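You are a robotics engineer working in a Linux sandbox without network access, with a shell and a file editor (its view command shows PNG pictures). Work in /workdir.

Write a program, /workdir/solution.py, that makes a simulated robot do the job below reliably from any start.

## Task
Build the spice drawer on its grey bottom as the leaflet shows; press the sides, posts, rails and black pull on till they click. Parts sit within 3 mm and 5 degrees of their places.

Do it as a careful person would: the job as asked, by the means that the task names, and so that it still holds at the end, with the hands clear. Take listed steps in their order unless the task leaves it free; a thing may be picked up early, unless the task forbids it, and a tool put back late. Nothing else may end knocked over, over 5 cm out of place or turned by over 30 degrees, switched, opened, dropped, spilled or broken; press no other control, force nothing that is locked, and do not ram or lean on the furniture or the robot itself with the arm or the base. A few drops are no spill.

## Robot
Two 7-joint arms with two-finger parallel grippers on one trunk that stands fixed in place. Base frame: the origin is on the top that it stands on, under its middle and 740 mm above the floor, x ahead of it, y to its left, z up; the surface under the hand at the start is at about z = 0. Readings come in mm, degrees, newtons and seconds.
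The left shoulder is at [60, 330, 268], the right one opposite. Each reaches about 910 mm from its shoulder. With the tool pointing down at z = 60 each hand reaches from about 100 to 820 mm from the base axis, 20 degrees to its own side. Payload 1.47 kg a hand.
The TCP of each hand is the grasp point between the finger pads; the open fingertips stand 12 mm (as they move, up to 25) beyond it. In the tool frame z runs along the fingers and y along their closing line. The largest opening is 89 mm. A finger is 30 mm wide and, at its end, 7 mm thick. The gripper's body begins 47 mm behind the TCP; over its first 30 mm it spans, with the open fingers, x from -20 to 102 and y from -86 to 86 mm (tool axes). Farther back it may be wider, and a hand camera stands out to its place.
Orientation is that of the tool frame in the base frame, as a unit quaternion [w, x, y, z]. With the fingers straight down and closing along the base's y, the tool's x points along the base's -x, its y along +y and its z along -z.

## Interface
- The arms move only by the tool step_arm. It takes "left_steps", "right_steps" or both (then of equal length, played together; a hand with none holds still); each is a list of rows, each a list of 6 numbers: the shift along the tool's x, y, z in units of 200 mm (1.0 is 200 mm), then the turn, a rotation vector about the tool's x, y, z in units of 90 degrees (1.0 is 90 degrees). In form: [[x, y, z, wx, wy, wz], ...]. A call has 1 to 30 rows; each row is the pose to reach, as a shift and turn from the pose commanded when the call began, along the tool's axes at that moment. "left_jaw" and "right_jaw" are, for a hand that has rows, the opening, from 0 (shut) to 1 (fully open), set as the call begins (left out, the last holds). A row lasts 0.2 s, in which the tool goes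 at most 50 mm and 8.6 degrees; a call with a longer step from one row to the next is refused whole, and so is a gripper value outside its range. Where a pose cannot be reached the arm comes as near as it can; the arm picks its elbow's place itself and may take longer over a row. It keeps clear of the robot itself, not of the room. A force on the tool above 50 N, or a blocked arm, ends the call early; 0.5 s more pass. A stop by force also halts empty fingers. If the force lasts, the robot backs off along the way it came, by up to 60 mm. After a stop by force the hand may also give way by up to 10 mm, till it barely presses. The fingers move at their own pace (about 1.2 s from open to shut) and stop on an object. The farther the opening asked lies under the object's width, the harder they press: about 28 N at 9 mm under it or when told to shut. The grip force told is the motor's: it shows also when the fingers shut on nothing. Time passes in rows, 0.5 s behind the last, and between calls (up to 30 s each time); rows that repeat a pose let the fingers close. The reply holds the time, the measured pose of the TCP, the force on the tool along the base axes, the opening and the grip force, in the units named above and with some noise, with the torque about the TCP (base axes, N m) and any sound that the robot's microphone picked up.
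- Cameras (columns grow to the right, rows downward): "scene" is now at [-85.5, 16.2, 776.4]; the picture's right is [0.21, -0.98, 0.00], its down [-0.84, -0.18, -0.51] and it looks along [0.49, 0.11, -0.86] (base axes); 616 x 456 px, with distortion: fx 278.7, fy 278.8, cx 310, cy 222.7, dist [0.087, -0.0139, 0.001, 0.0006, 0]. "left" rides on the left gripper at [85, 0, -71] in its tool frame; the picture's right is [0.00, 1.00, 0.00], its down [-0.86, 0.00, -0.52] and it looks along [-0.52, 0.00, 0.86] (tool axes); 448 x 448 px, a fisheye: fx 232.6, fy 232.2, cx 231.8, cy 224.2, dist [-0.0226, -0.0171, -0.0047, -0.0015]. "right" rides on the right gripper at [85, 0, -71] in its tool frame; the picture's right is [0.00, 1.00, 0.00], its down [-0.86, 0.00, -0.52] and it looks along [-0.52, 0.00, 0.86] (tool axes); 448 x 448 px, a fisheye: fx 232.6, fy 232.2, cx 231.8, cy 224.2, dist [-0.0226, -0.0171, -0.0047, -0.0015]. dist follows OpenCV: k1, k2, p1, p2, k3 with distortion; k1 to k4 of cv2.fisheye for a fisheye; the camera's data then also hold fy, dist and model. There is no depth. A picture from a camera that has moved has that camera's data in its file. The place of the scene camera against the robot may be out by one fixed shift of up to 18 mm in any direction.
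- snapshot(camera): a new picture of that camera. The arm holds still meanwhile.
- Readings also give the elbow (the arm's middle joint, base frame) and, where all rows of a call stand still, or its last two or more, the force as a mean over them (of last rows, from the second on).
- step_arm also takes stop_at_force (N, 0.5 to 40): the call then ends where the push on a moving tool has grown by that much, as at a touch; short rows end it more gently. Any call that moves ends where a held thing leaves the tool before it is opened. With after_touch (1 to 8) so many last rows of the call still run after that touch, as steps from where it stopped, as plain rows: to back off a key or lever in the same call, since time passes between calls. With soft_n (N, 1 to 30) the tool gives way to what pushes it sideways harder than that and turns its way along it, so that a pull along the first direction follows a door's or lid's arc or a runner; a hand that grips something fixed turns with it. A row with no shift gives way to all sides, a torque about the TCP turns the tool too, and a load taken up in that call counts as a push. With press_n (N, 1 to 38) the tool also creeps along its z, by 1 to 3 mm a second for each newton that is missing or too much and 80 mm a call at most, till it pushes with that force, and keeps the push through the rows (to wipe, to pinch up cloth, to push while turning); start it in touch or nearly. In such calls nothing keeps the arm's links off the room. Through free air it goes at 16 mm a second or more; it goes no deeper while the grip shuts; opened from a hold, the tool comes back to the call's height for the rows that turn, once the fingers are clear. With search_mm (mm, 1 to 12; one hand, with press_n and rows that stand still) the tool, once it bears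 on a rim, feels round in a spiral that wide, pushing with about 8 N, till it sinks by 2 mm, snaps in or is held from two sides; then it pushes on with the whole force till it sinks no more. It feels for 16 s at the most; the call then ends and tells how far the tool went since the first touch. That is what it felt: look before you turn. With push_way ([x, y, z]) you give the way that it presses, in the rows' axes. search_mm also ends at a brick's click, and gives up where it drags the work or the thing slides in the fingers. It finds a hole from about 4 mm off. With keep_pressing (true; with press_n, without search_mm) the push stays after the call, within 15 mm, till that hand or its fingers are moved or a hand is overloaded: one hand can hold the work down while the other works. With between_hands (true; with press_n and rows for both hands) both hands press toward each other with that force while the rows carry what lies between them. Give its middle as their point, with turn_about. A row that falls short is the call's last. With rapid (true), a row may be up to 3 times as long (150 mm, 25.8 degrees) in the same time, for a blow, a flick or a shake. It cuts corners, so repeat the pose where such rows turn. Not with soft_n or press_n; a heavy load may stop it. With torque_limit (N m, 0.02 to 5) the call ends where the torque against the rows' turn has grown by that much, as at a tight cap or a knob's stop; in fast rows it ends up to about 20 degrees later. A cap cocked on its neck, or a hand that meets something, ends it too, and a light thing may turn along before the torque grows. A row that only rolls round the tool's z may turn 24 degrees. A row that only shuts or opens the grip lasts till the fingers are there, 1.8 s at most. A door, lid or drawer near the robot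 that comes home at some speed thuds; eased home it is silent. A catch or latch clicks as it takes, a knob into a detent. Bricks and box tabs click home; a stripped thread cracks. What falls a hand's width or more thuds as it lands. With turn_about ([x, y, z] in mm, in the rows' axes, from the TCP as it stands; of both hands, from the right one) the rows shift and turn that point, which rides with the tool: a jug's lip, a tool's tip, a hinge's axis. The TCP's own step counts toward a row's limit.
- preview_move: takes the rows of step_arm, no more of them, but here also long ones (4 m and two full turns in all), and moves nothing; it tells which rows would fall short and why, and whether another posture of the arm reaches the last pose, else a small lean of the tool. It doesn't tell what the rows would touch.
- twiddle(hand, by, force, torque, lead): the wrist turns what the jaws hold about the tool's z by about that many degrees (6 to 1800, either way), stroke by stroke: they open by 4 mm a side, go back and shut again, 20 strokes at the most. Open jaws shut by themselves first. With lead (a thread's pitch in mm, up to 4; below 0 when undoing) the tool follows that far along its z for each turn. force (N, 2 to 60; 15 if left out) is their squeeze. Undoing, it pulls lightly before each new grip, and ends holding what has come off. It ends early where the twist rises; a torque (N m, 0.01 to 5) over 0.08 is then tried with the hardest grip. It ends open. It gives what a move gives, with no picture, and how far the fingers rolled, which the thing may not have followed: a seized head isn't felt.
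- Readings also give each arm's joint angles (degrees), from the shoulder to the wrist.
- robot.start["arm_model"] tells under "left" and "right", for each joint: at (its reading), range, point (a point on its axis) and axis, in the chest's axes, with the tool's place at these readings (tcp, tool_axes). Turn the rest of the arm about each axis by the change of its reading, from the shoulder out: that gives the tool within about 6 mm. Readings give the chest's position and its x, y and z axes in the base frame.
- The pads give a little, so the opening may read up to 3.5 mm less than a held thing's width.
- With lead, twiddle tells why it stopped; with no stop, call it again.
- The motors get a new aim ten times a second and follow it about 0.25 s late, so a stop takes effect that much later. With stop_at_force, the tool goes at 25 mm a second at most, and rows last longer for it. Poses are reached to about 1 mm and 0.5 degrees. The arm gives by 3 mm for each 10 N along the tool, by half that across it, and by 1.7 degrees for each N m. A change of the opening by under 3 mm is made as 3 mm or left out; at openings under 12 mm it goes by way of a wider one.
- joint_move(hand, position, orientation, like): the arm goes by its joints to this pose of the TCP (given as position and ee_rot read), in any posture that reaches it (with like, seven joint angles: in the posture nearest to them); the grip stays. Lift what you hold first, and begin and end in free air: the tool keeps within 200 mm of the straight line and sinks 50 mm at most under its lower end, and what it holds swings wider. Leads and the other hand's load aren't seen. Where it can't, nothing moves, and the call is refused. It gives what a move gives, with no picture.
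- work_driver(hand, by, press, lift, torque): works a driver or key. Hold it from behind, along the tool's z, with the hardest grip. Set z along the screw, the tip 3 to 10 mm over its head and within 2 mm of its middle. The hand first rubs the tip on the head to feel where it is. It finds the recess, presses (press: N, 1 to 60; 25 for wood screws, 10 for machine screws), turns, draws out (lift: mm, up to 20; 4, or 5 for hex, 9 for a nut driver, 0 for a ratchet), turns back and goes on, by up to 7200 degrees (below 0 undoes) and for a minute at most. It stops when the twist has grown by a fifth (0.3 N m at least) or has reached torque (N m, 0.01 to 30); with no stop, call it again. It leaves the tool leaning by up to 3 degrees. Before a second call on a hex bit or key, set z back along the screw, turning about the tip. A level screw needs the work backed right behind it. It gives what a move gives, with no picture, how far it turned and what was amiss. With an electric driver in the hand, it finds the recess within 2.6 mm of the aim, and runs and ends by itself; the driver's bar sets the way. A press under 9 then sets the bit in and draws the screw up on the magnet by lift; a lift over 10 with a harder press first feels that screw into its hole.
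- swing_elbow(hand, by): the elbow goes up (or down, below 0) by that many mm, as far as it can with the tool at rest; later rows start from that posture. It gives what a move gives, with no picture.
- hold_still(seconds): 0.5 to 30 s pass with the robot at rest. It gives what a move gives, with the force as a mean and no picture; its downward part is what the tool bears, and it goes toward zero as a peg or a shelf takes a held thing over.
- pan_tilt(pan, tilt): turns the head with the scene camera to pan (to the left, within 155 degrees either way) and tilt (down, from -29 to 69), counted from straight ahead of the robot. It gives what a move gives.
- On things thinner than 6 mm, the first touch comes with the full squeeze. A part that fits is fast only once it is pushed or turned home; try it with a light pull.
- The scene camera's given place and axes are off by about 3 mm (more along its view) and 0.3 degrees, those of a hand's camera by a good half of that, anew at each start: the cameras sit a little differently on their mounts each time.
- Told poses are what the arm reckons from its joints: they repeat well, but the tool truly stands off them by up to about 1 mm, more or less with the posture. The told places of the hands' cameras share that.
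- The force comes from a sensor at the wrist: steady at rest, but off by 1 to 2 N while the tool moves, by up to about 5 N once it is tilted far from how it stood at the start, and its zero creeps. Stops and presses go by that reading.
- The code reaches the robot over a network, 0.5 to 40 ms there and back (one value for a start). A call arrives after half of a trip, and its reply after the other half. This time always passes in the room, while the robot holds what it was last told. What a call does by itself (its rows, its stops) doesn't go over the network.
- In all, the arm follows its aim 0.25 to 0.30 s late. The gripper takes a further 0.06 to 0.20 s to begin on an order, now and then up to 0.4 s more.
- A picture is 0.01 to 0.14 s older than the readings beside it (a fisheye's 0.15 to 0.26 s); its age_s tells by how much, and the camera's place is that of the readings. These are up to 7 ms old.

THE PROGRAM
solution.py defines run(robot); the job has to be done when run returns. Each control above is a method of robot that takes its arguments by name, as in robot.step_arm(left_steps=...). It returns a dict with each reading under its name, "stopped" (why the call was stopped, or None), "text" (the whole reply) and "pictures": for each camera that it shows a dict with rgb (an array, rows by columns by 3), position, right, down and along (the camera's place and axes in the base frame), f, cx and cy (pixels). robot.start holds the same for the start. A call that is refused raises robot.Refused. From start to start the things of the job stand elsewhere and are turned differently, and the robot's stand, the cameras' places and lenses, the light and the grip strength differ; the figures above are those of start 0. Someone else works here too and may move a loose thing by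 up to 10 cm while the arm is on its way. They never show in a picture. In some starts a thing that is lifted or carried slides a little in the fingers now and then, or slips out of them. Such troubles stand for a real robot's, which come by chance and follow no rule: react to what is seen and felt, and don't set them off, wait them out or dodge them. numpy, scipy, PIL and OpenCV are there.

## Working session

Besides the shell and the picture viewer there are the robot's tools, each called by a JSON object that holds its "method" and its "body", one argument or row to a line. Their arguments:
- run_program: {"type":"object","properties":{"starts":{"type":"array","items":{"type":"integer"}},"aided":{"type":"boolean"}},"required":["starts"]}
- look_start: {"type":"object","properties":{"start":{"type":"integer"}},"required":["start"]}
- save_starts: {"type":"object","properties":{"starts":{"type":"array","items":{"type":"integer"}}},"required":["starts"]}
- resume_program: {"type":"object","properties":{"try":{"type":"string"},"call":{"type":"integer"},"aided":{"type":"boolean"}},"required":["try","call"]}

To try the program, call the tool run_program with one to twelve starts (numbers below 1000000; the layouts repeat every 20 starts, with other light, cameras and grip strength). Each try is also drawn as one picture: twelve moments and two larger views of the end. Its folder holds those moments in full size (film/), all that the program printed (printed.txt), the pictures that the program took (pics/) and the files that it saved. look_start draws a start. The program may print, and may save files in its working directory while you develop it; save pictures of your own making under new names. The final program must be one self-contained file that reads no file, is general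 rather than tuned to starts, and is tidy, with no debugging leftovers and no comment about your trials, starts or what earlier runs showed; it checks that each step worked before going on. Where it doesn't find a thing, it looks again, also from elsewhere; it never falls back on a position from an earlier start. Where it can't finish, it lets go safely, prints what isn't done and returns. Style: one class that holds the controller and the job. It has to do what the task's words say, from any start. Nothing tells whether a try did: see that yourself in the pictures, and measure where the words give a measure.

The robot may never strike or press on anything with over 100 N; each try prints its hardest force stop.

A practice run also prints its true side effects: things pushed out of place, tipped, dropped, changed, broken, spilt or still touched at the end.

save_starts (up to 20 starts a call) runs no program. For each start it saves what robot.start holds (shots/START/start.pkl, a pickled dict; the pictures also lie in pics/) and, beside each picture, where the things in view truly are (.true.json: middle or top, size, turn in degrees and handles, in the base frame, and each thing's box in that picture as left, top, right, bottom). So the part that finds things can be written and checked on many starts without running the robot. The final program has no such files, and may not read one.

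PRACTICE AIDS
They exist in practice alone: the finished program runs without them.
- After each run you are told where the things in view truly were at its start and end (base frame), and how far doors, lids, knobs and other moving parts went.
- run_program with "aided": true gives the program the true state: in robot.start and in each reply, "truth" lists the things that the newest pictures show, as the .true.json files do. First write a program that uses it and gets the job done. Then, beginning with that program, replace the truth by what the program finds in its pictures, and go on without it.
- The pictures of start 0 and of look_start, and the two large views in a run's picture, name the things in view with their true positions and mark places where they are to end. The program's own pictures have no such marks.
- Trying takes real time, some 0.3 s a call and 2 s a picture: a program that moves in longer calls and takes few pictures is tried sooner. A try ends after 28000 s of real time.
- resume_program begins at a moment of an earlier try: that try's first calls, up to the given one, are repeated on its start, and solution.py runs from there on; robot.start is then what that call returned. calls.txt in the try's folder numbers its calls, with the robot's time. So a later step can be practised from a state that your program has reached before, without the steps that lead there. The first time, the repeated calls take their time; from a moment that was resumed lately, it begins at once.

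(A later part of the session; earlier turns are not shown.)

View /workdir/v/a.png

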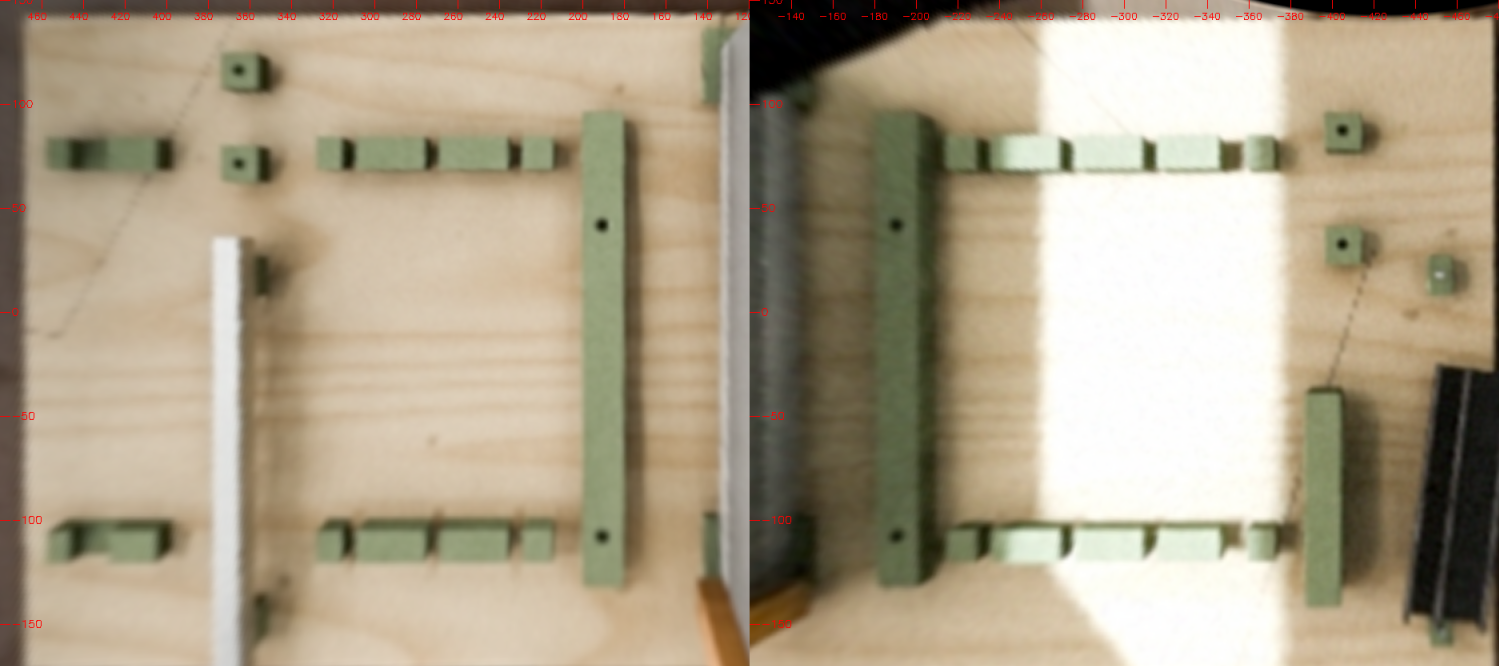

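```bash
cd /workdir; ls; ls dev; wc -l dev/sol.py dev/rec.py; nproc; free -g
```

```text
dev
pics
runs
shots
solution.py
start0
v
aided.py
aided2.py
aided3.py
ba.py
base.py
bench.py
cal0.npy
cam.py
data.py
drops.py
e1.py
e2.py
e3.py
e4.py
e5.py
e6.py
ex.sh
kin.py
lg.sh
log.sh
ov.sh
pics.py
pr.py
rec.py
rect.py
replay.py
scene.py
show.py
sol.py
sol_v1.py
sol_v2.py
sol_v3.py
sol_v4.py
sol_v5.py
state.pkl
state.py
t1.py
t2.py
t3.py
t4.py
t5.py
t6.py
t7.py
t8.py
views.py
vis.py
x1.py
x2.py
x3.py
  815 dev/sol.py
   90 dev/rec.py
  905 total
2
               total        used        free      shared  buff/cache   available
Mem:               3           0           3           0           0           3
Swap:              0           0           0
```

```bash
cd /workdir; sed -n 1,420p dev/sol.py
```

```text
"""Builds the spice drawer from its kit, in the leaflet's order.

Parts are found by fitting their outlines to the hand cameras' pictures, and go in by feel.
Lengths are in mm, angles in degrees, forces in N. A part's frame sits in the middle of its top
face with x along it; the drawer's frame is that of its bottom, x to the back and y to the left.
"""
import itertools
import math
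import re
from collections import namedtuple
from types import SimpleNamespace as Record

import cv2
import numpy as np
from numpy.linalg import inv, norm
from scipy.optimize import least_squares
from scipy.spatial.transform import Rotation


def pose(x=0.0, y=0.0, z=0.0, roll=0.0, pitch=0.0, yaw=0.0):
    T = np.eye(4)
    T[:3, :3] = Rotation.from_euler('xyz', [roll, pitch, yaw], degrees=True).as_matrix()
    T[:3, 3] = x, y, z
    return T


def figures(T):
    """The six numbers that pose() takes."""
    return np.r_[T[:3, 3], Rotation.from_matrix(T[:3, :3]).as_euler('xyz', degrees=True)]


def moved(T, points):
    return points @ T[:3, :3].T + T[:3, 3]


def raised(T, by):
    return pose(z=by) @ T


def at_height(T, z):
    return raised(T, z - T[2, 3])


def turned(T, yaw):
    """T turned about the vertical through its own origin."""
    return pose(*T[:3, 3], yaw=yaw) @ pose(*-T[:3, 3]) @ T


def levelled(T):
    return pose(*figures(T) * [1, 1, 1, 0, 0, 1])


def line(A, B, step=49.0, turn=8.5):
    """Poses from A to B, at most step and turn apart."""
    spin = Rotation.from_matrix(A[:3, :3].T @ B[:3, :3]).as_rotvec()
    count = max(1, math.ceil(max(norm(B[:3, 3] - A[:3, 3]) / step, np.degrees(norm(spin)) / turn)))
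    poses = []
    for share in np.arange(1, count + 1) / count:
        T = A + (B - A) * share
        T[:3, :3] = A[:3, :3] @ Rotation.from_rotvec(spin * share).as_matrix()
        poses.append(T)
    return poses


def stroke(a, b):
    """An edge, cut into short strokes of seven points each."""
    a, b = np.array(a, float), np.array(b, float)
    length = norm(b - a)
    trim = (b - a) * min(1 / length, 0.25)
    return np.linspace(a + trim, b - trim, 7 * math.ceil(length / 10)).reshape(-1, 7, 3)


def board(x0, x1, y0, y1, z=0.0, grooves=(), depth=0.0, height=0.0):
    """The edges of a board's top face and of the upright grooves (from, to) in its y0 face."""
    cuts = [c for a, b in grooves for c in ((a, y0, z), (a, y0 + depth, z), (b, y0 + depth, z), (b, y0, z))]
    corners = [(x0, y0, z)] + cuts + [(x1, y0, z), (x1, y1, z), (x0, y1, z)]
    uprights = [stroke((x, y0, z), (x, y0, z - height)) for groove in grooves for x in groove if height]
    return [stroke(a, b) for a, b in zip(corners, corners[1:] + corners[:1])] + uprights


def ring(x, y, z, radius):
    angle = np.linspace(0, 2 * np.pi, 56, endpoint=False).reshape(8, 7)
    return [np.stack([x + radius * np.cos(angle), y + radius * np.sin(angle), z + 0 * angle], -1)]


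def shape(edges, *boxes, mirror=1):
    """Edges to look for, and boxes (x0, x1, y0, y1, z0, z1) that hide what lies behind them."""
    flip = np.array([1, mirror, 1])
    return Record(strokes=np.concatenate(edges) * flip, boxes=np.sort(np.reshape(boxes, (-1, 3, 2)) * flip[:, None]))


SLOTS = [(x - 3.3, x + 3.3) for x in (-58.5, 0, 58.5)]
BOTTOM = shape(board(-130, 130, -131, 131) + [r for x in (-90, 60) for y in (-124, 124) for r in ring(x, y, 0, 3.2)],
               (-130, 130, -131, 131, -16, 0))
LEFT_SIDE, RIGHT_SIDE = (
    shape(board(-130, 130, -7, 7, 0, [(-121.2, -112.8), (111.7, 124.3)], 4) + ring(-85, 0, 0, 2.6) + ring(85, 0, 0, 2.6),
          (-130, 130, -7, 7, -56, 0), mirror=m) for m in (1, -1))
BACK = shape(board(-120.5, 120.5, -6, 6, 0, SLOTS, 3, 40), (-120.5, 120.5, -6, 6, -56, 0))
FRONT = shape(board(-145, -60.5, -9, 9) + board(60.5, 145, -9, 9) + [stroke((-60, y, -2.5), (60, y, -2.5)) for y in (-9, 9)]
              + board(-120.5, 120.5, -26.7, -19.1, -39, SLOTS, 3, 40),
              (-145, 145, -9, 9, -103, -2.5), (-145, -60.5, -9, 9, -3, 0), (60.5, 145, -9, 9, -3, 0),
              (-120.5, 120.5, -26.7, -19.1, -95, -39))
OAK = shape([e for a, b in ((-115, -59.4), (-52.6, -3.4), (3.4, 52.6), (59.4, 115)) for e in board(a, b, -3, 3)],
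            (-115, 115, -3, 3, -45, 0))
WALNUT = shape(board(-116.5, 116.5, -3, 3), (-116.5, 116.5, -3, 3, -45, 0))
POST = shape(ring(0, 0, 0, 2.25) + ring(0, 0, -7, 5) + [stroke((0, y, -8), (0, y, -32)) for y in (-5, 5)],
             (-3.5, 3.5, -3.5, 3.5, -32, -7))
RAIL = shape(board(-105, 105, -6, 6), (-105, 105, -6, 6, -13, 0))
PULL = shape(board(-60, 60, -19, 19), (-60, 60, -19, 19, -14.5, 0))

BOTTOM_TOP = 31.0
DOWN = pose(roll=180)
SIGN = {'left': 1, 'right': -1}
OTHER = {'left': 'right', 'right': 'left'}
SHOULDER = {hand: np.array([60, 330 * sign]) for hand, sign in SIGN.items()}
FULL_OPENING = 89.0
FINGERTIPS = 24.5
PAD_MIDDLE = 12.0
TRAVEL_HEIGHT = 185.0
USUAL_MISS = np.array([0.6, 0.6, 0.6, 0.3, 0.3, 0.3])
ENDS = np.array([-1, 1])
ZIGZAG = [(0, y) for y in (0.8, 1.6, 0.4, -0.6, -1.4, -2.2, -1, 0, 1, 2, 2.8, 1.6, 0.4, -0.8, -2, -3, -1.5, 0, 1.5)]
LENGTHWISE = [(x, 0) for x in (0.6, -0.6, 1.2, -1.2, 0.3, -0.3, 1.8, -1.8, 0.9, -0.9, 2.4, -2.4)]
RINGS = [(0, 0)] + [(r * math.cos(a), r * math.sin(a)) for r, n in ((1.4, 6), (2.7, 10)) for a in np.arange(n) * 2 * np.pi / n]

SLANTS = np.array([(0, 0), (-0.2, 0), (0.2, 0), (-0.1, -0.08), (0.1, 0.08)])

Gate = namedtuple('Gate', 'height edge half rubs short', defaults=[0, 0, RINGS, 0])


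def leaflet():
    """The parts in the order in which they go in.

    rack and seat are a part's places in the kit and in the drawer, both in the drawer's frame; grasp is
    the TCP's x and z on it; guides are the parts that it goes into; clicks are the x at which it is pressed on.
    At a gate it has to find its way into something: it is then height over its seat, and its leading edge,
    at z = edge, reaches half to either side. rubs are the offsets at which the way in is felt for, and short
    is how far one end can keep off its wall.
    """
    parts = []

    def add(name, form, hand, rack, seat, width, grasp, gates, guides, clicks=()):
        parts.append(Record(name=name, shape=form, hand=hand, rack=pose(*rack), seat=seat, width=width, grasp=grasp,
                            gates=gates, guides=guides, clicks=clicks, home=None, place=None, done=False))

    add('left side', LEFT_SIDE, 'left', (-18, 190, 52), pose(0, 124, 56), 14, (0, 0), [Gate(9.5)], ('bottom',), [0, 130, -45, 45])
    add('right side', RIGHT_SIDE, 'right', (-18, -190, 52), pose(0, -124, 56), 14, (0, 0), [Gate(9.5)], ('bottom',), [0, 130, -45, 45])
    add('back', BACK, 'right', (-18, -352, 40), pose(118, 0, 56, yaw=-90), 12, (0, -10), [Gate(56, -56, 120, ZIGZAG, 1.1)], ('side',))
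    add('front', FRONT, 'left', (-18, 438, 91), pose(-139.9, 0, 95, yaw=90), 18, (0, -10), [Gate(56, -95, 120, ZIGZAG, 1.1)], ('side',))
    for n in range(3):
        add(f'oak divider {n + 1}', OAK, 'left', (-18, 232 + 40 * n, 29), pose(-0.4, 58.5 * (n - 1), 45),
            6, (0, -8), [Gate(56, -45, 114, ZIGZAG, 0.9)], ('back', 'front'))
    for n in range(3):
        add(f'walnut divider {n + 1}', WALNUT, 'right', (-18, -232 - 40 * n, 29), pose(55.6 - 56 * n, 0, 45, yaw=-90),
            6, (29, -8), [Gate(56, -45, 116, [(0, 0)] * 5, 3), Gate(45, -45, 58.5, LENGTHWISE), Gate(22.5, -22.5, 58.5, ZIGZAG)], ('oak', 'side'))
    for n, (hand, x, y) in enumerate((('right', 32, -405), ('right', 87, -405), ('left', 72, 365), ('left', 117, 365))):
        add(f'post {n + 1}', POST, hand, (x, y, 28), pose(170 * (n % 2) - 85, 124 * SIGN[hand], 88),
            10, (0, 0), [Gate(8)], (f'{hand} side',), [0])
    for hand, y in (('left', 363), ('right', -452)):
        add(f'{hand} rail', RAIL, hand, (-68, y, 9), pose(0, 124 * SIGN[hand], 94),
            12, (0, 4), [Gate(7)], (f'{hand} side',), [0])
    add('pull', PULL, 'right', (-88, -403, 8.3), pose(-146.9, 0, 95, yaw=-90), 38, (0, 4),
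        [Gate(14.5, rubs=RINGS[:1] + LENGTHWISE[:4] + RINGS[1:])], ('front',), [0])
    return parts


def project(view, points, eye=None):
    eye = view.eye if eye is None else eye
    q = (points - eye[:3, 3]) @ eye[:3, :3]
    radius = np.hypot(q[..., 0], q[..., 1]) + 1e-9
    angle = np.arctan2(radius, q[..., 2])
    bent = angle * np.polyval(view.lens, np.minimum(angle, 1.2) ** 2)
    return q[..., :2] * (bent / radius)[..., None] * view.focal + view.centre


def in_sight(view, points, solids):
    """Which points lie in the picture with neither the gripper nor one of the solids before them."""
    uv = project(view, points)
    size = view.image.shape[0]
    free = (norm(uv - view.centre, axis=-1) < 0.482 * size) & (uv[..., 1] < 0.78 * size) & (uv[..., 0] < size - 5)
    for T, boxes in solids + [view.fingers]:
        start = moved(inv(T), points)[..., None, :]
        way = moved(inv(T), view.eye[:3, 3]) - start + 1e-9
        a, b = (boxes[..., 0] + 0.9 - start) / way, (boxes[..., 1] - 0.9 - start) / way
        enter, leave = np.minimum(a, b).max(-1), np.maximum(a, b).min(-1)
        free &= ~((enter < leave) & (leave > 0) & (enter < 1)).any(-1)
    return free


def colours(view, uv):
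    flat = uv.reshape(-1, uv.shape[-2], 2).astype(np.float32)
    return cv2.remap(view.image, flat, None, cv2.INTER_CUBIC).reshape(*uv.shape[:-1], 3)


def sureness(slope, colour):
    """How surely a change of colour per pixel is an edge, from 0 to 1."""
    return slope ** 2 / (slope ** 2 + (2.5 + 0.025 * colour.mean(-1)) ** 2)


def edges_near(view, strokes, reach):
    """For each stroke: its pixel and normal, and the offsets and weights of the edges along that normal."""
    uv = project(view, strokes)
    along = np.gradient(uv, axis=1)
    normal = along[..., ::-1] * [1, -1] / (norm(along, axis=-1, keepdims=True) + 1e-9)
    steps = np.arange(-2 * reach - 2, 2 * reach + 3) / 2
    profile = colours(view, uv[:, :, None] + normal[:, :, None] * steps[:, None]).mean(1)
    slope = norm(profile[:, 2:] - profile[:, :-2], axis=-1)
    a, b, c = slope[:, :-2], slope[:, 1:-1], slope[:, 2:]
    peak = (b > a) & (b >= c)
    offset = steps[2:-2] + np.where(peak, (c - a) / (4 * (2 * b - a - c) + 1e-9), 0)
    return uv[:, 3], normal[:, 3], offset, peak * sureness(b, profile[:, 2:-2])


def fit(view, strokes, T, span, slack, solids):
    """The pose near T that lays the strokes on the picture's edges, and the share of them that are there.

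    For each of the six figures of a pose, span is how far to search and slack how far it is apt to be off.
    """
    slack = np.array(slack) + 1e-9
    strokes = strokes[in_sight(view, moved(T, strokes[:, ::3]), solids).all(1)]
    if len(strokes) < 5:
        return Record(pose=T, score=0.0)

    def rates(q, normal):
        uv = [project(view, moved(T @ pose(*q + d), strokes[:, 3])) for d in np.eye(7, 6) / 10]
        return 10 * ((uv[:6] - uv[6]) * normal).sum(-1).T

    q = np.zeros(6)
    if any(span):
        J = rates(q, edges_near(view, moved(T, strokes), 1)[1])
        reach = int(min(45, np.abs(J * span).sum(1).max() + 3))
        offset, weight = edges_near(view, moved(T, strokes), reach)[2:]
        bins = np.arange(-2 * reach, 2 * reach + 1) / 2
        counts = np.minimum(np.ceil(np.percentile(np.abs(J), 97, axis=0) * span), 18).astype(int)
        grid = np.array(list(itertools.product(*[np.linspace(-s, s, 2 * n + 1) if n else [0] for s, n in zip(span, counts)])))
        total = -0.5 * ((grid / slack) ** 2).sum(1)
        for j, o, w in zip(J, offset, weight):
            total += np.interp(grid @ j, bins, (w * np.exp(-(bins[:, None] - o) ** 2 / 1.6)).max(1), 0, 0)
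        q = grid[total.argmax()]
    for width in (1.2, 0.8, 0.6, 0.5):
        uv, normal, offset, weight = edges_near(view, moved(T @ pose(*q), strokes), 3)
        best = np.arange(len(uv)), (weight * np.exp(-offset ** 2 / 3)).argmax(1)
        offset, weight = offset[best], weight[best]
        J, step = rates(q, normal) * slack, np.zeros(6)
        for _ in range(4):
            trust = weight / (1 + ((offset - J @ step) / width) ** 2) ** 2 / 0.5 ** 2
            step = np.linalg.solve((J.T * trust) @ J + np.eye(6), (J.T * trust) @ offset - q / slack)
        q = q + step * slack
    hits = weight * np.exp(-(offset - J @ step) ** 2 / 1.5)
    return Record(pose=T @ pose(*q), score=hits.mean(), hits=hits, strokes=strokes, trust=trust, normal=normal,
                  seen=uv + normal * offset[:, None])


def sweep(view, form, T, reach, yaws, cell):
    """Level poses within reach of T at which the picture shows something like the form's top, best first."""
    strokes = form.strokes[np.abs(form.strokes[..., 2]).max(1) < 3]
    inner = int(reach / cell)
    outer = inner + int(norm(strokes, axis=-1).max() / cell) + 2
    x, y = np.mgrid[-outer:outer + 1, -outer:outer + 1] * cell
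    plane = np.stack([x, y, 0 * x], -1) + T[:3, 3]
    flat = cv2.GaussianBlur(colours(view, project(view, plane)), (0, 0), 0.8)
    free = in_sight(view, plane, [])
    dx, dy = np.gradient(flat, axis=(0, 1))
    maps = [free * sureness(0.6 * norm(dx * math.sin(a) - dy * math.cos(a), axis=-1), flat) for a in np.arange(12) * np.pi / 12]
    found = []
    for yaw in yaws:
        turn = turned(T, yaw)[:3, :3]
        total = 0
        for points in strokes @ turn.T:
            way = points[-1] - points[0]
            i, j = np.rint(points[3, :2] / cell).astype(int) + outer - inner
            total = total + maps[round(math.atan2(way[1], way[0]) * 12 / np.pi) % 12][i:i + 2 * inner + 1, j:j + 2 * inner + 1]
        for i, j in np.argwhere((total == cv2.dilate(total, np.ones((5, 5)))) & (total > 0.8 * total.max())):
            found.append((total[i, j], pose((i - inner) * cell, (j - inner) * cell) @ turned(T, yaw)))
    return [T for _, T in sorted(found, key=lambda item: -item[0])[:8]]


class DrawerBuilder:
    """Drives the two arms and builds the drawer. A step that cannot be done raises RuntimeError."""

    def __init__(self, robot):
        self.robot = robot
        self.reply = robot.start
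        self.aim = {}
        self.mount = {hand: np.eye(4) for hand in SIGN}
        self.sightings = {hand: [] for hand in SIGN}
        self.parts = leaflet()
        self.drawer = {}
        self.held = None
        self.rest = dict.fromkeys(SIGN, 0)
        self.heard = []

    # Moving

    def tool(self, hand):
        T = pose(*self.reply[f'{hand}_position'])
        T[:3, :3] = Rotation.from_quat(np.roll(self.reply[f'{hand}_ee_rot'], -1)).as_matrix()
        return T

    def settle(self, hand):
        """With the tool at rest in free air: takes its aim to be where it is, but for half of a small miss."""
        miss = figures(inv(self.aim[hand]) @ self.tool(hand))
        self.aim[hand] = self.aim[hand] @ pose(*miss - miss.clip(-USUAL_MISS, USUAL_MISS) / 2)

    def load(self, hand):
        """Force and torque on the tool, less what they were at rest."""
        force = self.reply.get(f'{hand}_mean force', self.reply[f'{hand}_force'])
        return np.r_[force, self.reply[f'{hand}_torque']] - self.rest[hand]

    def tare(self, hand):
        self.rest[hand] = self.rest[hand] + self.load(hand)

    def take(self, reply):
        self.reply = reply
        self.heard += re.findall('snap|pop', str(reply.get('heard', '')))

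    def joints(self):
        """How many joints are closed: they snap as they close and pop as they spring open."""
        return self.heard.count('snap') - self.heard.count('pop')

    def play(self, paths, jaws=None, **options):
        """Takes each hand along its poses; tells whether the way was gone to its end."""
        length = max(map(len, paths.values()))
        for start in range(0, length, 30):
            call = {f'{hand}_jaw': min(1.0, opening / FULL_OPENING) for hand, opening in (jaws or {}).items()}
            for hand, path in paths.items():
                poses = (path + path[-1:] * length)[start:min(start + 30, length)]
                steps = [inv(self.aim[hand]) @ T for T in poses]
                call[f'{hand}_steps'] = [np.r_[T[:3, 3] / 200, Rotation.from_matrix(T[:3, :3]).as_rotvec(degrees=True) / 90].tolist()
                                         for T in steps]
                self.aim[hand] = poses[-1]
            self.take(self.robot.step_arm(**call, **options))
            if self.reply['stopped']:
                self.aim.update({hand: self.tool(hand) for hand in paths})
                return False
        return 'out of reach' not in self.reply['text']

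    def route(self, hand, *goals, step=49.0, turn=8.5, hold=0):
        ends = (self.aim[hand],) + goals
        return [T for A, B in zip(ends, goals) for T in line(A, B, step, turn)] + [ends[-1]] * hold

    def go(self, hand, *goals, step=49.0, turn=8.5, hold=0, **options):
        return self.play({hand: self.route(hand, *goals, step=step, turn=turn, hold=hold)}, **options)

    def set_jaw(self, hand, opening):
        self.go(hand, hold=1, jaws={hand: opening})

    def unwind(self, hand, T):
        """Brings the arm to T in its plain posture, elbow up."""
        way = T[:2, 3] - SHOULDER[hand]
        azimuth = math.degrees(math.atan2(-SIGN[hand] * way[1], way[0]))
        roll = azimuth + SIGN[hand] * math.degrees(math.atan2(T[1, 0], T[0, 0]))
        self.take(self.robot.joint_move(hand=hand, position=T[:3, 3].tolist(), like=[azimuth, -25, 0, 140, 0, 65, roll],
                                        orientation=np.roll(Rotation.from_matrix(T[:3, :3]).as_quat(), 1).tolist()))
        self.aim[hand] = self.tool(hand) if self.reply['stopped'] else T

    def parking(self, hand):
        middle = self.drawer[hand][1, 3] if self.drawer else 0
        return pose(340, SIGN[hand] * max(420, SIGN[hand] * middle + 380), 280) @ DOWN

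    def way_home(self, hand):
        return self.route(hand, at_height(self.aim[hand], max(TRAVEL_HEIGHT, self.aim[hand][2, 3])), self.parking(hand))

    def straighten(self, hand):
        """Undoes the twist that the upper arm gathers as it works."""
        if abs(self.reply[f'{hand}_joint angles'][2]) > 45:
            self.play({hand: self.way_home(hand)})
            self.unwind(hand, self.parking(hand))

    def travel(self, hand, T, opening=None, height=TRAVEL_HEIGHT):
        """Goes up to height, over and down to T, while the other hand gets out of the way."""
        other = OTHER[hand]
        if abs(self.aim[other][1, 3] - T[1, 3]) < 250 or self.aim[other][2, 3] < 100:
            self.play({other: self.way_home(other)})
        over = at_height(T, max(height, T[2, 3]))
        paths = {hand: self.route(hand, at_height(self.aim[hand], max(height, self.aim[hand][2, 3])), over, T, hold=2)}
        if norm(self.aim[other][:3, 3] - self.parking(other)[:3, 3]) > 30:
            paths[other] = self.way_home(other)
        if not self.play(paths, None if opening is None else {hand: opening}):
            if self.held and not self.holding(self.held):
                return
            self.unwind(hand, raised(over, 50))
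            if not self.go(hand, T, hold=2):
                raise RuntimeError(f'the {hand} hand cannot get to its place')
        self.settle(hand)

    # Seeing

    def look(self, hand):
        picture = self.robot.snapshot(camera=hand)['pictures'][hand]
        eye = pose(*picture['position'])
        eye[:3, :3] = Rotation.from_matrix(np.transpose([picture[k] for k in ('right', 'down', 'along')])).as_matrix()
        pad = self.reply[f'{hand}_width'] / 2
        fingers = [(-x, x, side * (pad + 0.3), side * y, z0, z1) for side in (1, -1)
                   for x, y, z0, z1 in ((17, pad + 10, -40, 26), (19, pad + 19, -47, 8), (21, 86, -60, -22))]
        return Record(hand=hand, image=cv2.GaussianBlur(np.float32(picture['rgb']), (0, 0), 0.6), told=eye, eye=eye @ self.mount[hand],
                      focal=np.array([picture['f'], picture['fy']]), centre=np.array([picture['cx'], picture['cy']]),
                      lens=np.r_[picture['dist'][::-1], 1], tool=self.tool(hand),
                      fingers=(self.tool(hand), np.sort(np.reshape(fingers, (-1, 3, 2)))))

    def solids(self, view, but=None):
        """Where the parts are, as far as they can hide something."""
        def place(part):
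            if part is self.held:
                return view.tool @ inv(part.grip)
            return self.drawer[view.hand] @ part.seat if part.done else part.place

        return [(place(part), part.shape.boxes) for part in self.parts if part is not but]

    def find_bottom(self):
        for hand, x, y in (('left', 330, 100), ('right', 330, -130), ('left', 330, 330), ('left', 440, 60), ('right', 330, -360)):
            self.travel(hand, pose(x, y, 270) @ DOWN, FULL_OPENING)
            view = self.look(hand)
            fits = [fit(view, BOTTOM.strokes, T, (5, 5, 0, 0, 0, 2), (8, 8, 4, 0.3, 0.3, 3), [])
                    for T in sweep(view, BOTTOM, pose(x + 20, y, BOTTOM_TOP), 240, range(-30, 31, 3), 3.0)]
            best = max(fits, key=lambda f: f.score)
            if best.score > 0.82 and len(best.strokes) > 0.6 * len(BOTTOM.strokes):
                self.drawer = dict.fromkeys(SIGN, at_height(levelled(best.pose), BOTTOM_TOP))
                return
        raise RuntimeError('the grey bottom is not to be seen')
```

```bash
cd /workdir; sed -n 420,830p dev/sol.py
```

```text
        raise RuntimeError('the grey bottom is not to be seen')

    def calibrate(self, hand):
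        """Finds how the camera sits on the hand, by looking at the bottom from two heights and both ways round.

        The arms do not quite agree on where things are, so each keeps its own place of the drawer.
        """
        drawer = self.drawer[hand]
        self.travel(hand, drawer @ pose(z=200) @ DOWN, FULL_OPENING)
        views = [self.look(hand)]
        low = drawer @ pose(z=120) @ DOWN
        for yaw in (-90, 90):
            self.go(hand, low, turned(low, yaw), turn=23, hold=2)
            views.append(self.look(hand))
        self.go(hand, low, turn=23)
        for reach in (7, 0):
            fits = [fit(view, BOTTOM.strokes, drawer, (reach, reach, reach / 2, 0, 0, 0), (5, 5, 4, 0.3, 0.3, 1), []) for view in views]
            self.sightings[hand] = [(view, f, drawer, False) for view, f in zip(views, fits) if f.score > 0.5]
            if len(self.sightings[hand]) < len(views):
                raise RuntimeError(f'the {hand} camera does not make out the bottom')
            drawer = drawer @ self.solve_mount(hand)
        self.drawer[hand] = drawer

    def solve_mount(self, hand):
        """Sets the camera's mount to what explains its sightings best; returns the bottom's shift that goes with it."""
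        def misses(x):
            errors = [x[:6] * [0.3, 0.3, 0.3, 8, 8, 8], x[9:]]
            for view, f, T, in_hand in self.sightings[hand]:
                T = T @ (pose(x[9], 0, x[10]) if in_hand else pose(x[6], x[7], yaw=x[8]))
                uv = project(view, moved(T, f.strokes[:, 3]), view.told @ pose(*x[:6]))
                errors.append(((uv - f.seen) * f.normal).sum(1) * np.sqrt(f.trust))
            return np.concatenate(errors)

        x = least_squares(misses, np.zeros(11), loss='soft_l1').x
        self.mount[hand] = pose(*x[:6])
        for view, *_ in self.sightings[hand]:
            view.eye = view.told @ self.mount[hand]
        return pose(x[6], x[7], yaw=x[8])

    def built(self, names=('',)):
        """The edges of the bottom and of the parts that are in, as far as their names match."""
        pieces = [('bottom', BOTTOM.strokes)] + [(p.name, moved(p.seat, p.shape.strokes)) for p in self.parts if p.done]
        return np.concatenate([strokes for name, strokes in pieces if any(n in name for n in names)])

    def see_drawer(self, view, part):
        """Measures the drawer anew, and most closely the parts that the given one goes into."""
        solids = self.solids(view)
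        whole = fit(view, self.built(), self.drawer[view.hand], (3, 3, 0, 0, 0, 0.6), (2, 2, 0.6, 0.05, 0.05, 0.4), solids)
        if whole.score < 0.5:
            return None
        self.drawer[view.hand] = at_height(levelled(whole.pose), BOTTOM_TOP)
        close = fit(view, self.built(part.guides), whole.pose, [0] * 6, (0.4, 0.4, 0.1, 0, 0, 0.08), solids)
        return levelled((close if close.score > 0.5 else whole).pose @ part.seat)

    def calibrate_on(self, part):
        """A part between the pads shows where they are in the picture, which the bottom alone cannot."""
        view = self.look(part.hand)
        T = view.tool @ inv(part.grip)
        f = fit(view, part.shape.strokes, T, (2, 1.5, 0, 0, 0, 0), (1.5, 0.7, 0.3, 0, 0.1, 0.2), [(T, part.shape.boxes)])
        if f.score > 0.6:
            self.sightings[view.hand].append((view, f, T, True))
            self.solve_mount(view.hand)

    def locate(self, part):
        """Looks for a part in its rack, from a second side if need be; tells whether it is there."""
        fits, spin = [], part.shape is not POST
        for x, z, yaw in ((0 if spin else -60, 70, 8), (-25, 95, -12)):
            self.travel(part.hand, turned(pose(x, 0, z) @ part.home @ part.grip, yaw), part.width + 16)
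            view = self.look(part.hand)
            fits.append(fit(view, part.shape.strokes, part.home, (5, 3, 0, 0, 0, spin), (3, 2, 0.5, 0, 0, spin),
                            self.solids(view, part) + [(part.home, part.shape.boxes)]))
            if fits[-1].score > 0.6:
                break
        best = max(fits, key=lambda f: f.score)
        if best.score > 0.45:
            part.home = part.place = levelled(best.pose)
        return best.score > 0.45

    # Handling

    def seat(self, part):
        return self.drawer[part.hand] @ part.seat

    def choose_grip(self, part):
        """The tool's pose on the part: upright, or leaning where the arm would else be folded too tightly."""
        def room(T):
            return norm((T[:3, 3] - 247 * T[:3, 2])[:2] - SHOULDER[part.hand])

        grips = [pose(part.grasp[0], 0, part.grasp[1] + 0.26 * abs(lean), pitch=lean) @ DOWN for lean in (0, 8, -8, 15, -15)]
        return max(grips, key=lambda G: min(228, room(part.home @ G), room(self.seat(part) @ G)))

    def grip(self, part, place):
        """Brings the open fingers over the part at that place and shuts them; tells whether they have got it."""
        hand, T = part.hand, place @ part.grip
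        if self.go(hand, T, step=5, stop_at_force=8):
            self.set_jaw(hand, 0)
        if not self.holding(part):
            self.set_jaw(hand, part.width + 16)
            self.go(hand, raised(T, 40))
            return False
        slip = figures(inv(place) @ pose(*self.tool(hand)[:3, 3] - T[:3, 3]) @ place)
        self.held, part.grip = part, pose(slip[0], 0, slip[2]) @ part.grip
        return True

    def pick(self, part):
        """Takes the part out of its rack."""
        hand = part.hand
        self.straighten(hand)
        part.grip = self.choose_grip(part)
        if not self.locate(part):
            return False
        self.go(hand, raised(part.home @ part.grip, 27))
        if not self.grip(part, part.home):
            return False
        self.go(hand, raised(self.aim[hand], 16), step=8)
        if len(self.sightings[hand]) == 3 and self.holding(part):
            self.calibrate_on(part)
        return True

    def holding(self, part):
        return (2 if part.shape is POST else part.width - 2.5) < self.reply[f'{part.hand}_width'] < part.width + 2.5

    def safe_height(self, part):
        """The height at which the hand carries the part well clear of everything."""
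        tops = [p.place[2, 3] for p in self.parts if p.done]
        return max(tops + [BOTTOM_TOP + 56]) + 35 - part.shape.boxes[:, 2].min() + part.grip[2, 3]

    def present(self, part, height):
        """Carries the part over its seat at that height and looks; returns the seat, or None if the part has slipped out."""
        hand = part.hand
        aside = 20 if part.seat[1, 3] < -100 or part.shape is FRONT else -20
        for shift, rise, yaw in ((aside, 26, 6), (-aside / 2, 45, -8), (aside, 80, 12)):
            rise += part.gates[0].height + 8 * (part.shape is FRONT)
            self.travel(hand, turned(raised(self.seat(part) @ pose(y=shift) @ part.grip, rise), yaw), height=height)
            height = 0
            if not self.holding(part):
                return None
            seat = self.see_drawer(self.look(hand), part)
            if seat is not None:
                return seat
        raise RuntimeError('the drawer is not to be made out')

    def feel(self, part, seat, gate, ends):
        """Puts the two ends of the part's leading edge at these offsets from the gate; returns the forces on them."""
        hand = part.hand
        _, yaw, rise = np.degrees((ends[1] - ends[0]) / (2 * gate.half))
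        edge = seat @ pose(*ends.mean(0) + (0, 0, gate.height + gate.edge), pitch=-rise, yaw=yaw)
        self.go(hand, edge @ pose(z=-gate.edge) @ part.grip)
        load = self.load(hand)
        torque = (1000 * load[3:] + np.cross(self.aim[hand][:3, 3] - edge[:3, 3], load[:3])) @ edge[:3, :3]
        return load[:3] @ edge[:3, :3] / 2 + np.outer((-1, 1), (0, torque[2], -torque[1])) / (2 * gate.half)

    def note_bearing(self, part, seat, gate, x):
        """The part bears on the gate's rim at x. If it seems to be elsewhere, it has turned or slid in the pads."""
        point = moved(inv(seat) @ self.tool(part.hand) @ inv(part.grip), np.array([x, 0, gate.edge]))
        lever = x - part.grip[0, 3]
        share = (gate.height + gate.edge - point[2]) / (lever ** 2 + 50 ** 2)
        part.grip = part.grip @ pose(z=PAD_MIDDLE + share * 50 ** 2, pitch=-math.degrees(share * lever)) @ pose(z=-PAD_MIDDLE)

    def lower(self, part, seat, gate, ends, lead, creep=0):
        """Takes the lead ends 5 mm into the gate, rubbing them about on its rim for as long as they bear.

        The part gives way to what guides it. With each rub it also creeps endwise, till it meets a wall.
        """
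        give = np.array([0.25, 0.2 + gate.half / 300, 0.15 + gate.half / 200])
        start, rubs, step = ends.mean(0), iter(gate.rubs), 2.2
        ends[lead, 1:] = start[1], -1.1
        while True:
            forces = self.feel(part, seat, gate, ends)
            _, across, up = forces[lead].sum(0)
            ends[:, 0] += give[0] * forces[:, 0].sum()
            ends[:, 1] += give[1] * (forces[:, 1] - forces[:, 1].clip(-0.25, 0.25))
            if up > max(0.7 / give[2], abs(across)):
                rub = next(rubs, None)
                if rub is None:
                    return False
                self.note_bearing(part, seat, gate, np.clip(forces[lead, 2] @ ENDS[lead] / up, -1, 1) * gate.half)
                ends[:, 0] = start[0] + rub[0] if rub[0] else np.clip(ends[:, 0] + creep, -3, 3)
                ends[lead, 1:], step = (start[1] + rub[1], -1.1), 1.1
            elif ends[lead[0], 2] > -4.5:
                ends[lead, 2] -= step
            else:
                return True

    def feel_through(self, part, seat, gate, first):
        """Works the part past a gate; returns the seat as it was felt, or None if the way in was not found.

        Between two walls, the first end goes in short of its wall and is then slid toward it to make room for the other.
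        """
        outward = ENDS[first]
        ends = np.array([[-outward * gate.short, 0, 6.0]] * 2)
        if not self.lower(part, seat, gate, ends, [first] if gate.short else [0, 1]):
            return None
        if gate.short:
            ends[:, 0] = outward * 0.1
            if not self.lower(part, seat, gate, ends, [1 - first], outward * 0.45):
                return None
            ends[:, 0] -= np.clip(ends[:, 0], *sorted((0, outward * 0.5)))
        return seat @ pose(*ends.mean(0)[:2], yaw=math.degrees(ENDS @ ends[:, 1] / (2 * gate.half)))

    def peck(self, part, seat, gate):
        """Presses the part down here and there till its chamfers find their way in; returns the seat as it was felt."""
        hand = part.hand
        for rub in gate.rubs:
            T = seat @ pose(*rub, gate.height) @ part.grip
            self.go(hand, raised(self.aim[hand], max(0, T[2, 3] + 1.5 - self.aim[hand][2, 3])), raised(T, 1.5))
            if norm(self.load(hand)[:3]) > 4 or not self.holding(part):
                break
            if self.press(hand, T, 10, reach=0.75 * gate.height) < -0.62 * gate.height:
                return pose(*(self.tool(hand) - seat @ part.grip)[:2, 3]) @ seat
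        return None

    def sound(self, part, rim):
        """Lowers the part step by step to just over a rim. If it has slid down in the pads, it touches early."""
        hand, T = part.hand, rim @ part.grip
        self.go(hand, raised(T, 21), hold=2)
        self.settle(hand)
        self.tare(hand)
        for height in np.linspace(18, 3, 7):
            self.go(hand, raised(T, height))
            force = self.load(hand)[2]
            if force > 0.9:
                slid = self.tool(hand)[2, 3] - T[2, 3] + 0.2 * force
                part.grip = raised(part.grip, slid)
                self.go(hand, raised(T, slid + 4), hold=1)
                break
        self.settle(hand)
        self.tare(hand)

    def insert(self, part, seat, first):
        """Brings the part down to just over its seat; returns the seat as it was felt, or None if it does not go."""
        self.sound(part, seat @ pose(-3 * ENDS[first], 2.5 * (part.shape is FRONT), part.gates[0].height))
        if part.clicks:
            return self.peck(part, seat, part.gates[0])
        for gate, below in zip(part.gates, [g.height for g in part.gates[1:]] + [0]):
            seat = self.feel_through(part, seat, gate, first) if self.holding(part) else None
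            if seat is None or not self.go(part.hand, raised(seat @ part.grip, below + 2.5), step=5, stop_at_force=7):
                return None
        return seat

    def press(self, hand, T, limit, reach=16, slant=SLANTS[0], listen=False):
        """Presses down at T, harder and harder; returns the height over T that the tool got to, and ends pressing lightly.

        It stops at the force limit, at the reach, when the grip slips, or, if it listens, at a snap.
        The arm gives outward as it presses, so it is aimed inward by as much.
        """
        inward = SHOULDER[hand] - T[:2, 3]
        inward = inward * 0.19 / norm(inward) + slant / 6.7
        trim, force, depth, since = np.zeros(2), 0.0, -0.5, len(self.heard)
        while force < limit - 1 and (depth < reach or force > 3) and depth < reach + limit / 1.9 + 4:
            more = min(4 + force, 7, limit - force)
            depth += more / 1.9
            if not self.go(hand, pose(*inward * (force + more * min(1, 0.3 + force / 3)) + trim, -depth) @ T, step=1.9):
                break
            load = self.load(hand)
            slipping = force > 12 and load[2] < force + 0.2 * more - 0.5
            trim, force = trim + 0.08 * (load[:2] + slant * load[2]), max(load[2], 0.0)
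            if slipping or listen and self.heard[since:][-1:] == ['snap']:
                break
        height = self.tool(hand)[2, 3]
        if force > 5:
            self.go(hand, pose(*inward * 4 + trim / 2) @ at_height(T, height - 2), step=4)
        return height - T[2, 3]

    def push_home(self, part, force):
        """Presses a part on with the shut fingertips, which take more force than the grip does; tells whether it snapped.

        For as long as it springs open again, it is pressed at other spots and slants.
        """
        hand, since = part.hand, len(self.heard)
        lean = pose(*-part.grip[:3, 3]) @ part.grip
        tips = pose(z=FINGERTIPS + 15 * abs(lean[2, 0]) + 5) @ lean
        covered = any(p.done and p.shape is RAIL and p.guides == (part.name,) for p in self.parts)
        spots = [x for x in part.clicks if x > 120 or not covered]
        for x, slant in itertools.islice(zip(itertools.cycle(spots), itertools.cycle(SLANTS)), 8):
            T = part.place @ pose(x, 7 if part.shape is PULL else 0) @ tips
            near, latest = norm((self.aim[hand] - T)[:2, 3]) < 10, len(self.heard)
            self.travel(hand, raised(T, 4), 0, height=0 if near else BOTTOM_TOP + 135)
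            self.tare(hand)
            self.press(hand, T, force, slant=slant, listen=True)
            self.go(hand, raised(T, 6), hold=2)
            if self.heard[latest:][-1:] != ['pop'] or part.shape is RAIL or part.shape is PULL:
                break
        return 'snap' in self.heard[since:]

    def fasten(self):
        """Presses on again whatever has sprung open as the work went on; tells whether all joints are closed.

        The sides spring open most easily and are tried first. Each round presses harder and takes in more parts.
        """
        fastened = [part for part in self.parts if part.done and part.clicks]
        railed = [part.hand for part in fastened if part.shape is RAIL]
        sides = [part for part in fastened if 'bottom' in part.guides]
        posts = [part for part in fastened if part.shape is POST and part.hand not in railed]
        tops = [part for part in fastened if part.shape is RAIL or part.shape is PULL]
        for parts, force in ((sides, 14), (posts, 18), (sides, 20), (tops, 45), (sides, 14), (posts, 35), (sides, 32), (sides, 20)):
            for part in parts:
                if self.joints() < len(fastened):
                    self.push_home(part, force)
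        return self.joints() >= len(fastened)

    def check(self, part):
        """Looks whether the part sits where it belongs."""
        for rise, yaw in ((75, 8), (110, -10)):
            self.travel(part.hand, turned(raised(self.seat(part) @ part.grip, rise), yaw), part.width + 14, height=0)
            view = self.look(part.hand)
            seat = self.see_drawer(view, part)
            if seat is not None:
                f = fit(view, part.shape.strokes, seat, (2, 2, 0, 0, 0, 0), (1.5, 1.5, 1, 0, 0.5, 0.4), self.solids(view))
                if f.score > 0.5 and norm(f.pose[:3, 3] - seat[:3, 3]) < 3:
                    return True
        return False

    def put_back(self, part):
        """Stands the held part in its rack again and lets go."""
        hand, rim = part.hand, min(12, part.gates[0].height)
        self.travel(hand, raised(part.home @ part.grip, rim + 50), height=self.safe_height(part) + 25)
        self.sound(part, part.home @ pose(0, 3.5, rim))
        self.peck(part, part.home, Gate(rim))
        self.go(hand, raised(part.home @ part.grip, -4), step=3, stop_at_force=6)
        self.let_go(part, part.home)

    def let_go(self, part, place):
        self.set_jaw(part.hand, part.width + 14)
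        self.held, part.place = None, place
        self.go(part.hand, raised(self.aim[part.hand], 40))

    def bring_in(self, part, first):
        """Takes the held part to its seat, presses it down and lets go; tells whether it got there."""
        hand = part.hand
        for first, height in ((first, self.safe_height(part)), (1 - first, 0)):
            seen = self.present(part, height) if self.holding(part) else None
            if seen is None:
                return False
            seat = self.insert(part, seen, first)
            if seat is not None:
                self.go(hand, raised(seat @ part.grip, 1.5))
                self.press(hand, raised(seat @ part.grip, 0.5), 18 if part.clicks else 5, listen='bottom' in part.guides)
                self.let_go(part, seat)
                return True
            jammed = self.reply['stopped']
            self.go(hand, at_height(self.aim[hand], (seen @ part.grip)[2, 3] + part.gates[0].height + 24), step=8)
            if jammed:
                break
        return False

    def fit_part(self, part):
        for attempt in range(6):
            since = len(self.heard)
            if self.pick(part) and self.bring_in(part, 1 - attempt % 2):
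                if part.clicks:
                    part.done = 'snap' in self.heard[since:] or any(self.push_home(part, 45) for _ in range(2))
                else:
                    part.done = self.check(part)
                if part.done:
                    return
            if self.held and self.holding(part):
                self.put_back(part)
            else:
                self.held = None
                self.retrieve(part)
            self.fasten()
        raise RuntimeError(f'the {part.name} does not go in')

    def retrieve(self, part):
        raise RuntimeError(f'the {part.name} is lost')

    def build(self):
        for hand in SIGN:
            self.unwind(hand, self.parking(hand))
        self.find_bottom()
        for hand in ('right', 'left'):
            self.calibrate(hand)
        for part in self.parts:
            part.home = part.place = self.drawer[part.hand] @ part.rack
        for part in self.parts:
            self.fit_part(part)
            if part.name in ('right side', 'post 4', 'pull'):
                self.fasten()
        if self.joints() < sum(bool(part.clicks) for part in self.parts):
            raise RuntimeError('a joint does not stay closed')

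    def run(self):
        try:
            self.build()
        except (RuntimeError, self.robot.Refused) as trouble:
            print(f'Stopped: {trouble}.')
            if self.held:
                self.put_back(self.held)
        self.play({hand: self.way_home(hand) for hand in self.aim})
        missing = [part.name for part in self.parts if not part.done]
        print('Not done: ' + ', '.join(missing) if missing else 'The drawer is built.')


def run(robot):
    DrawerBuilder(robot).run()
```

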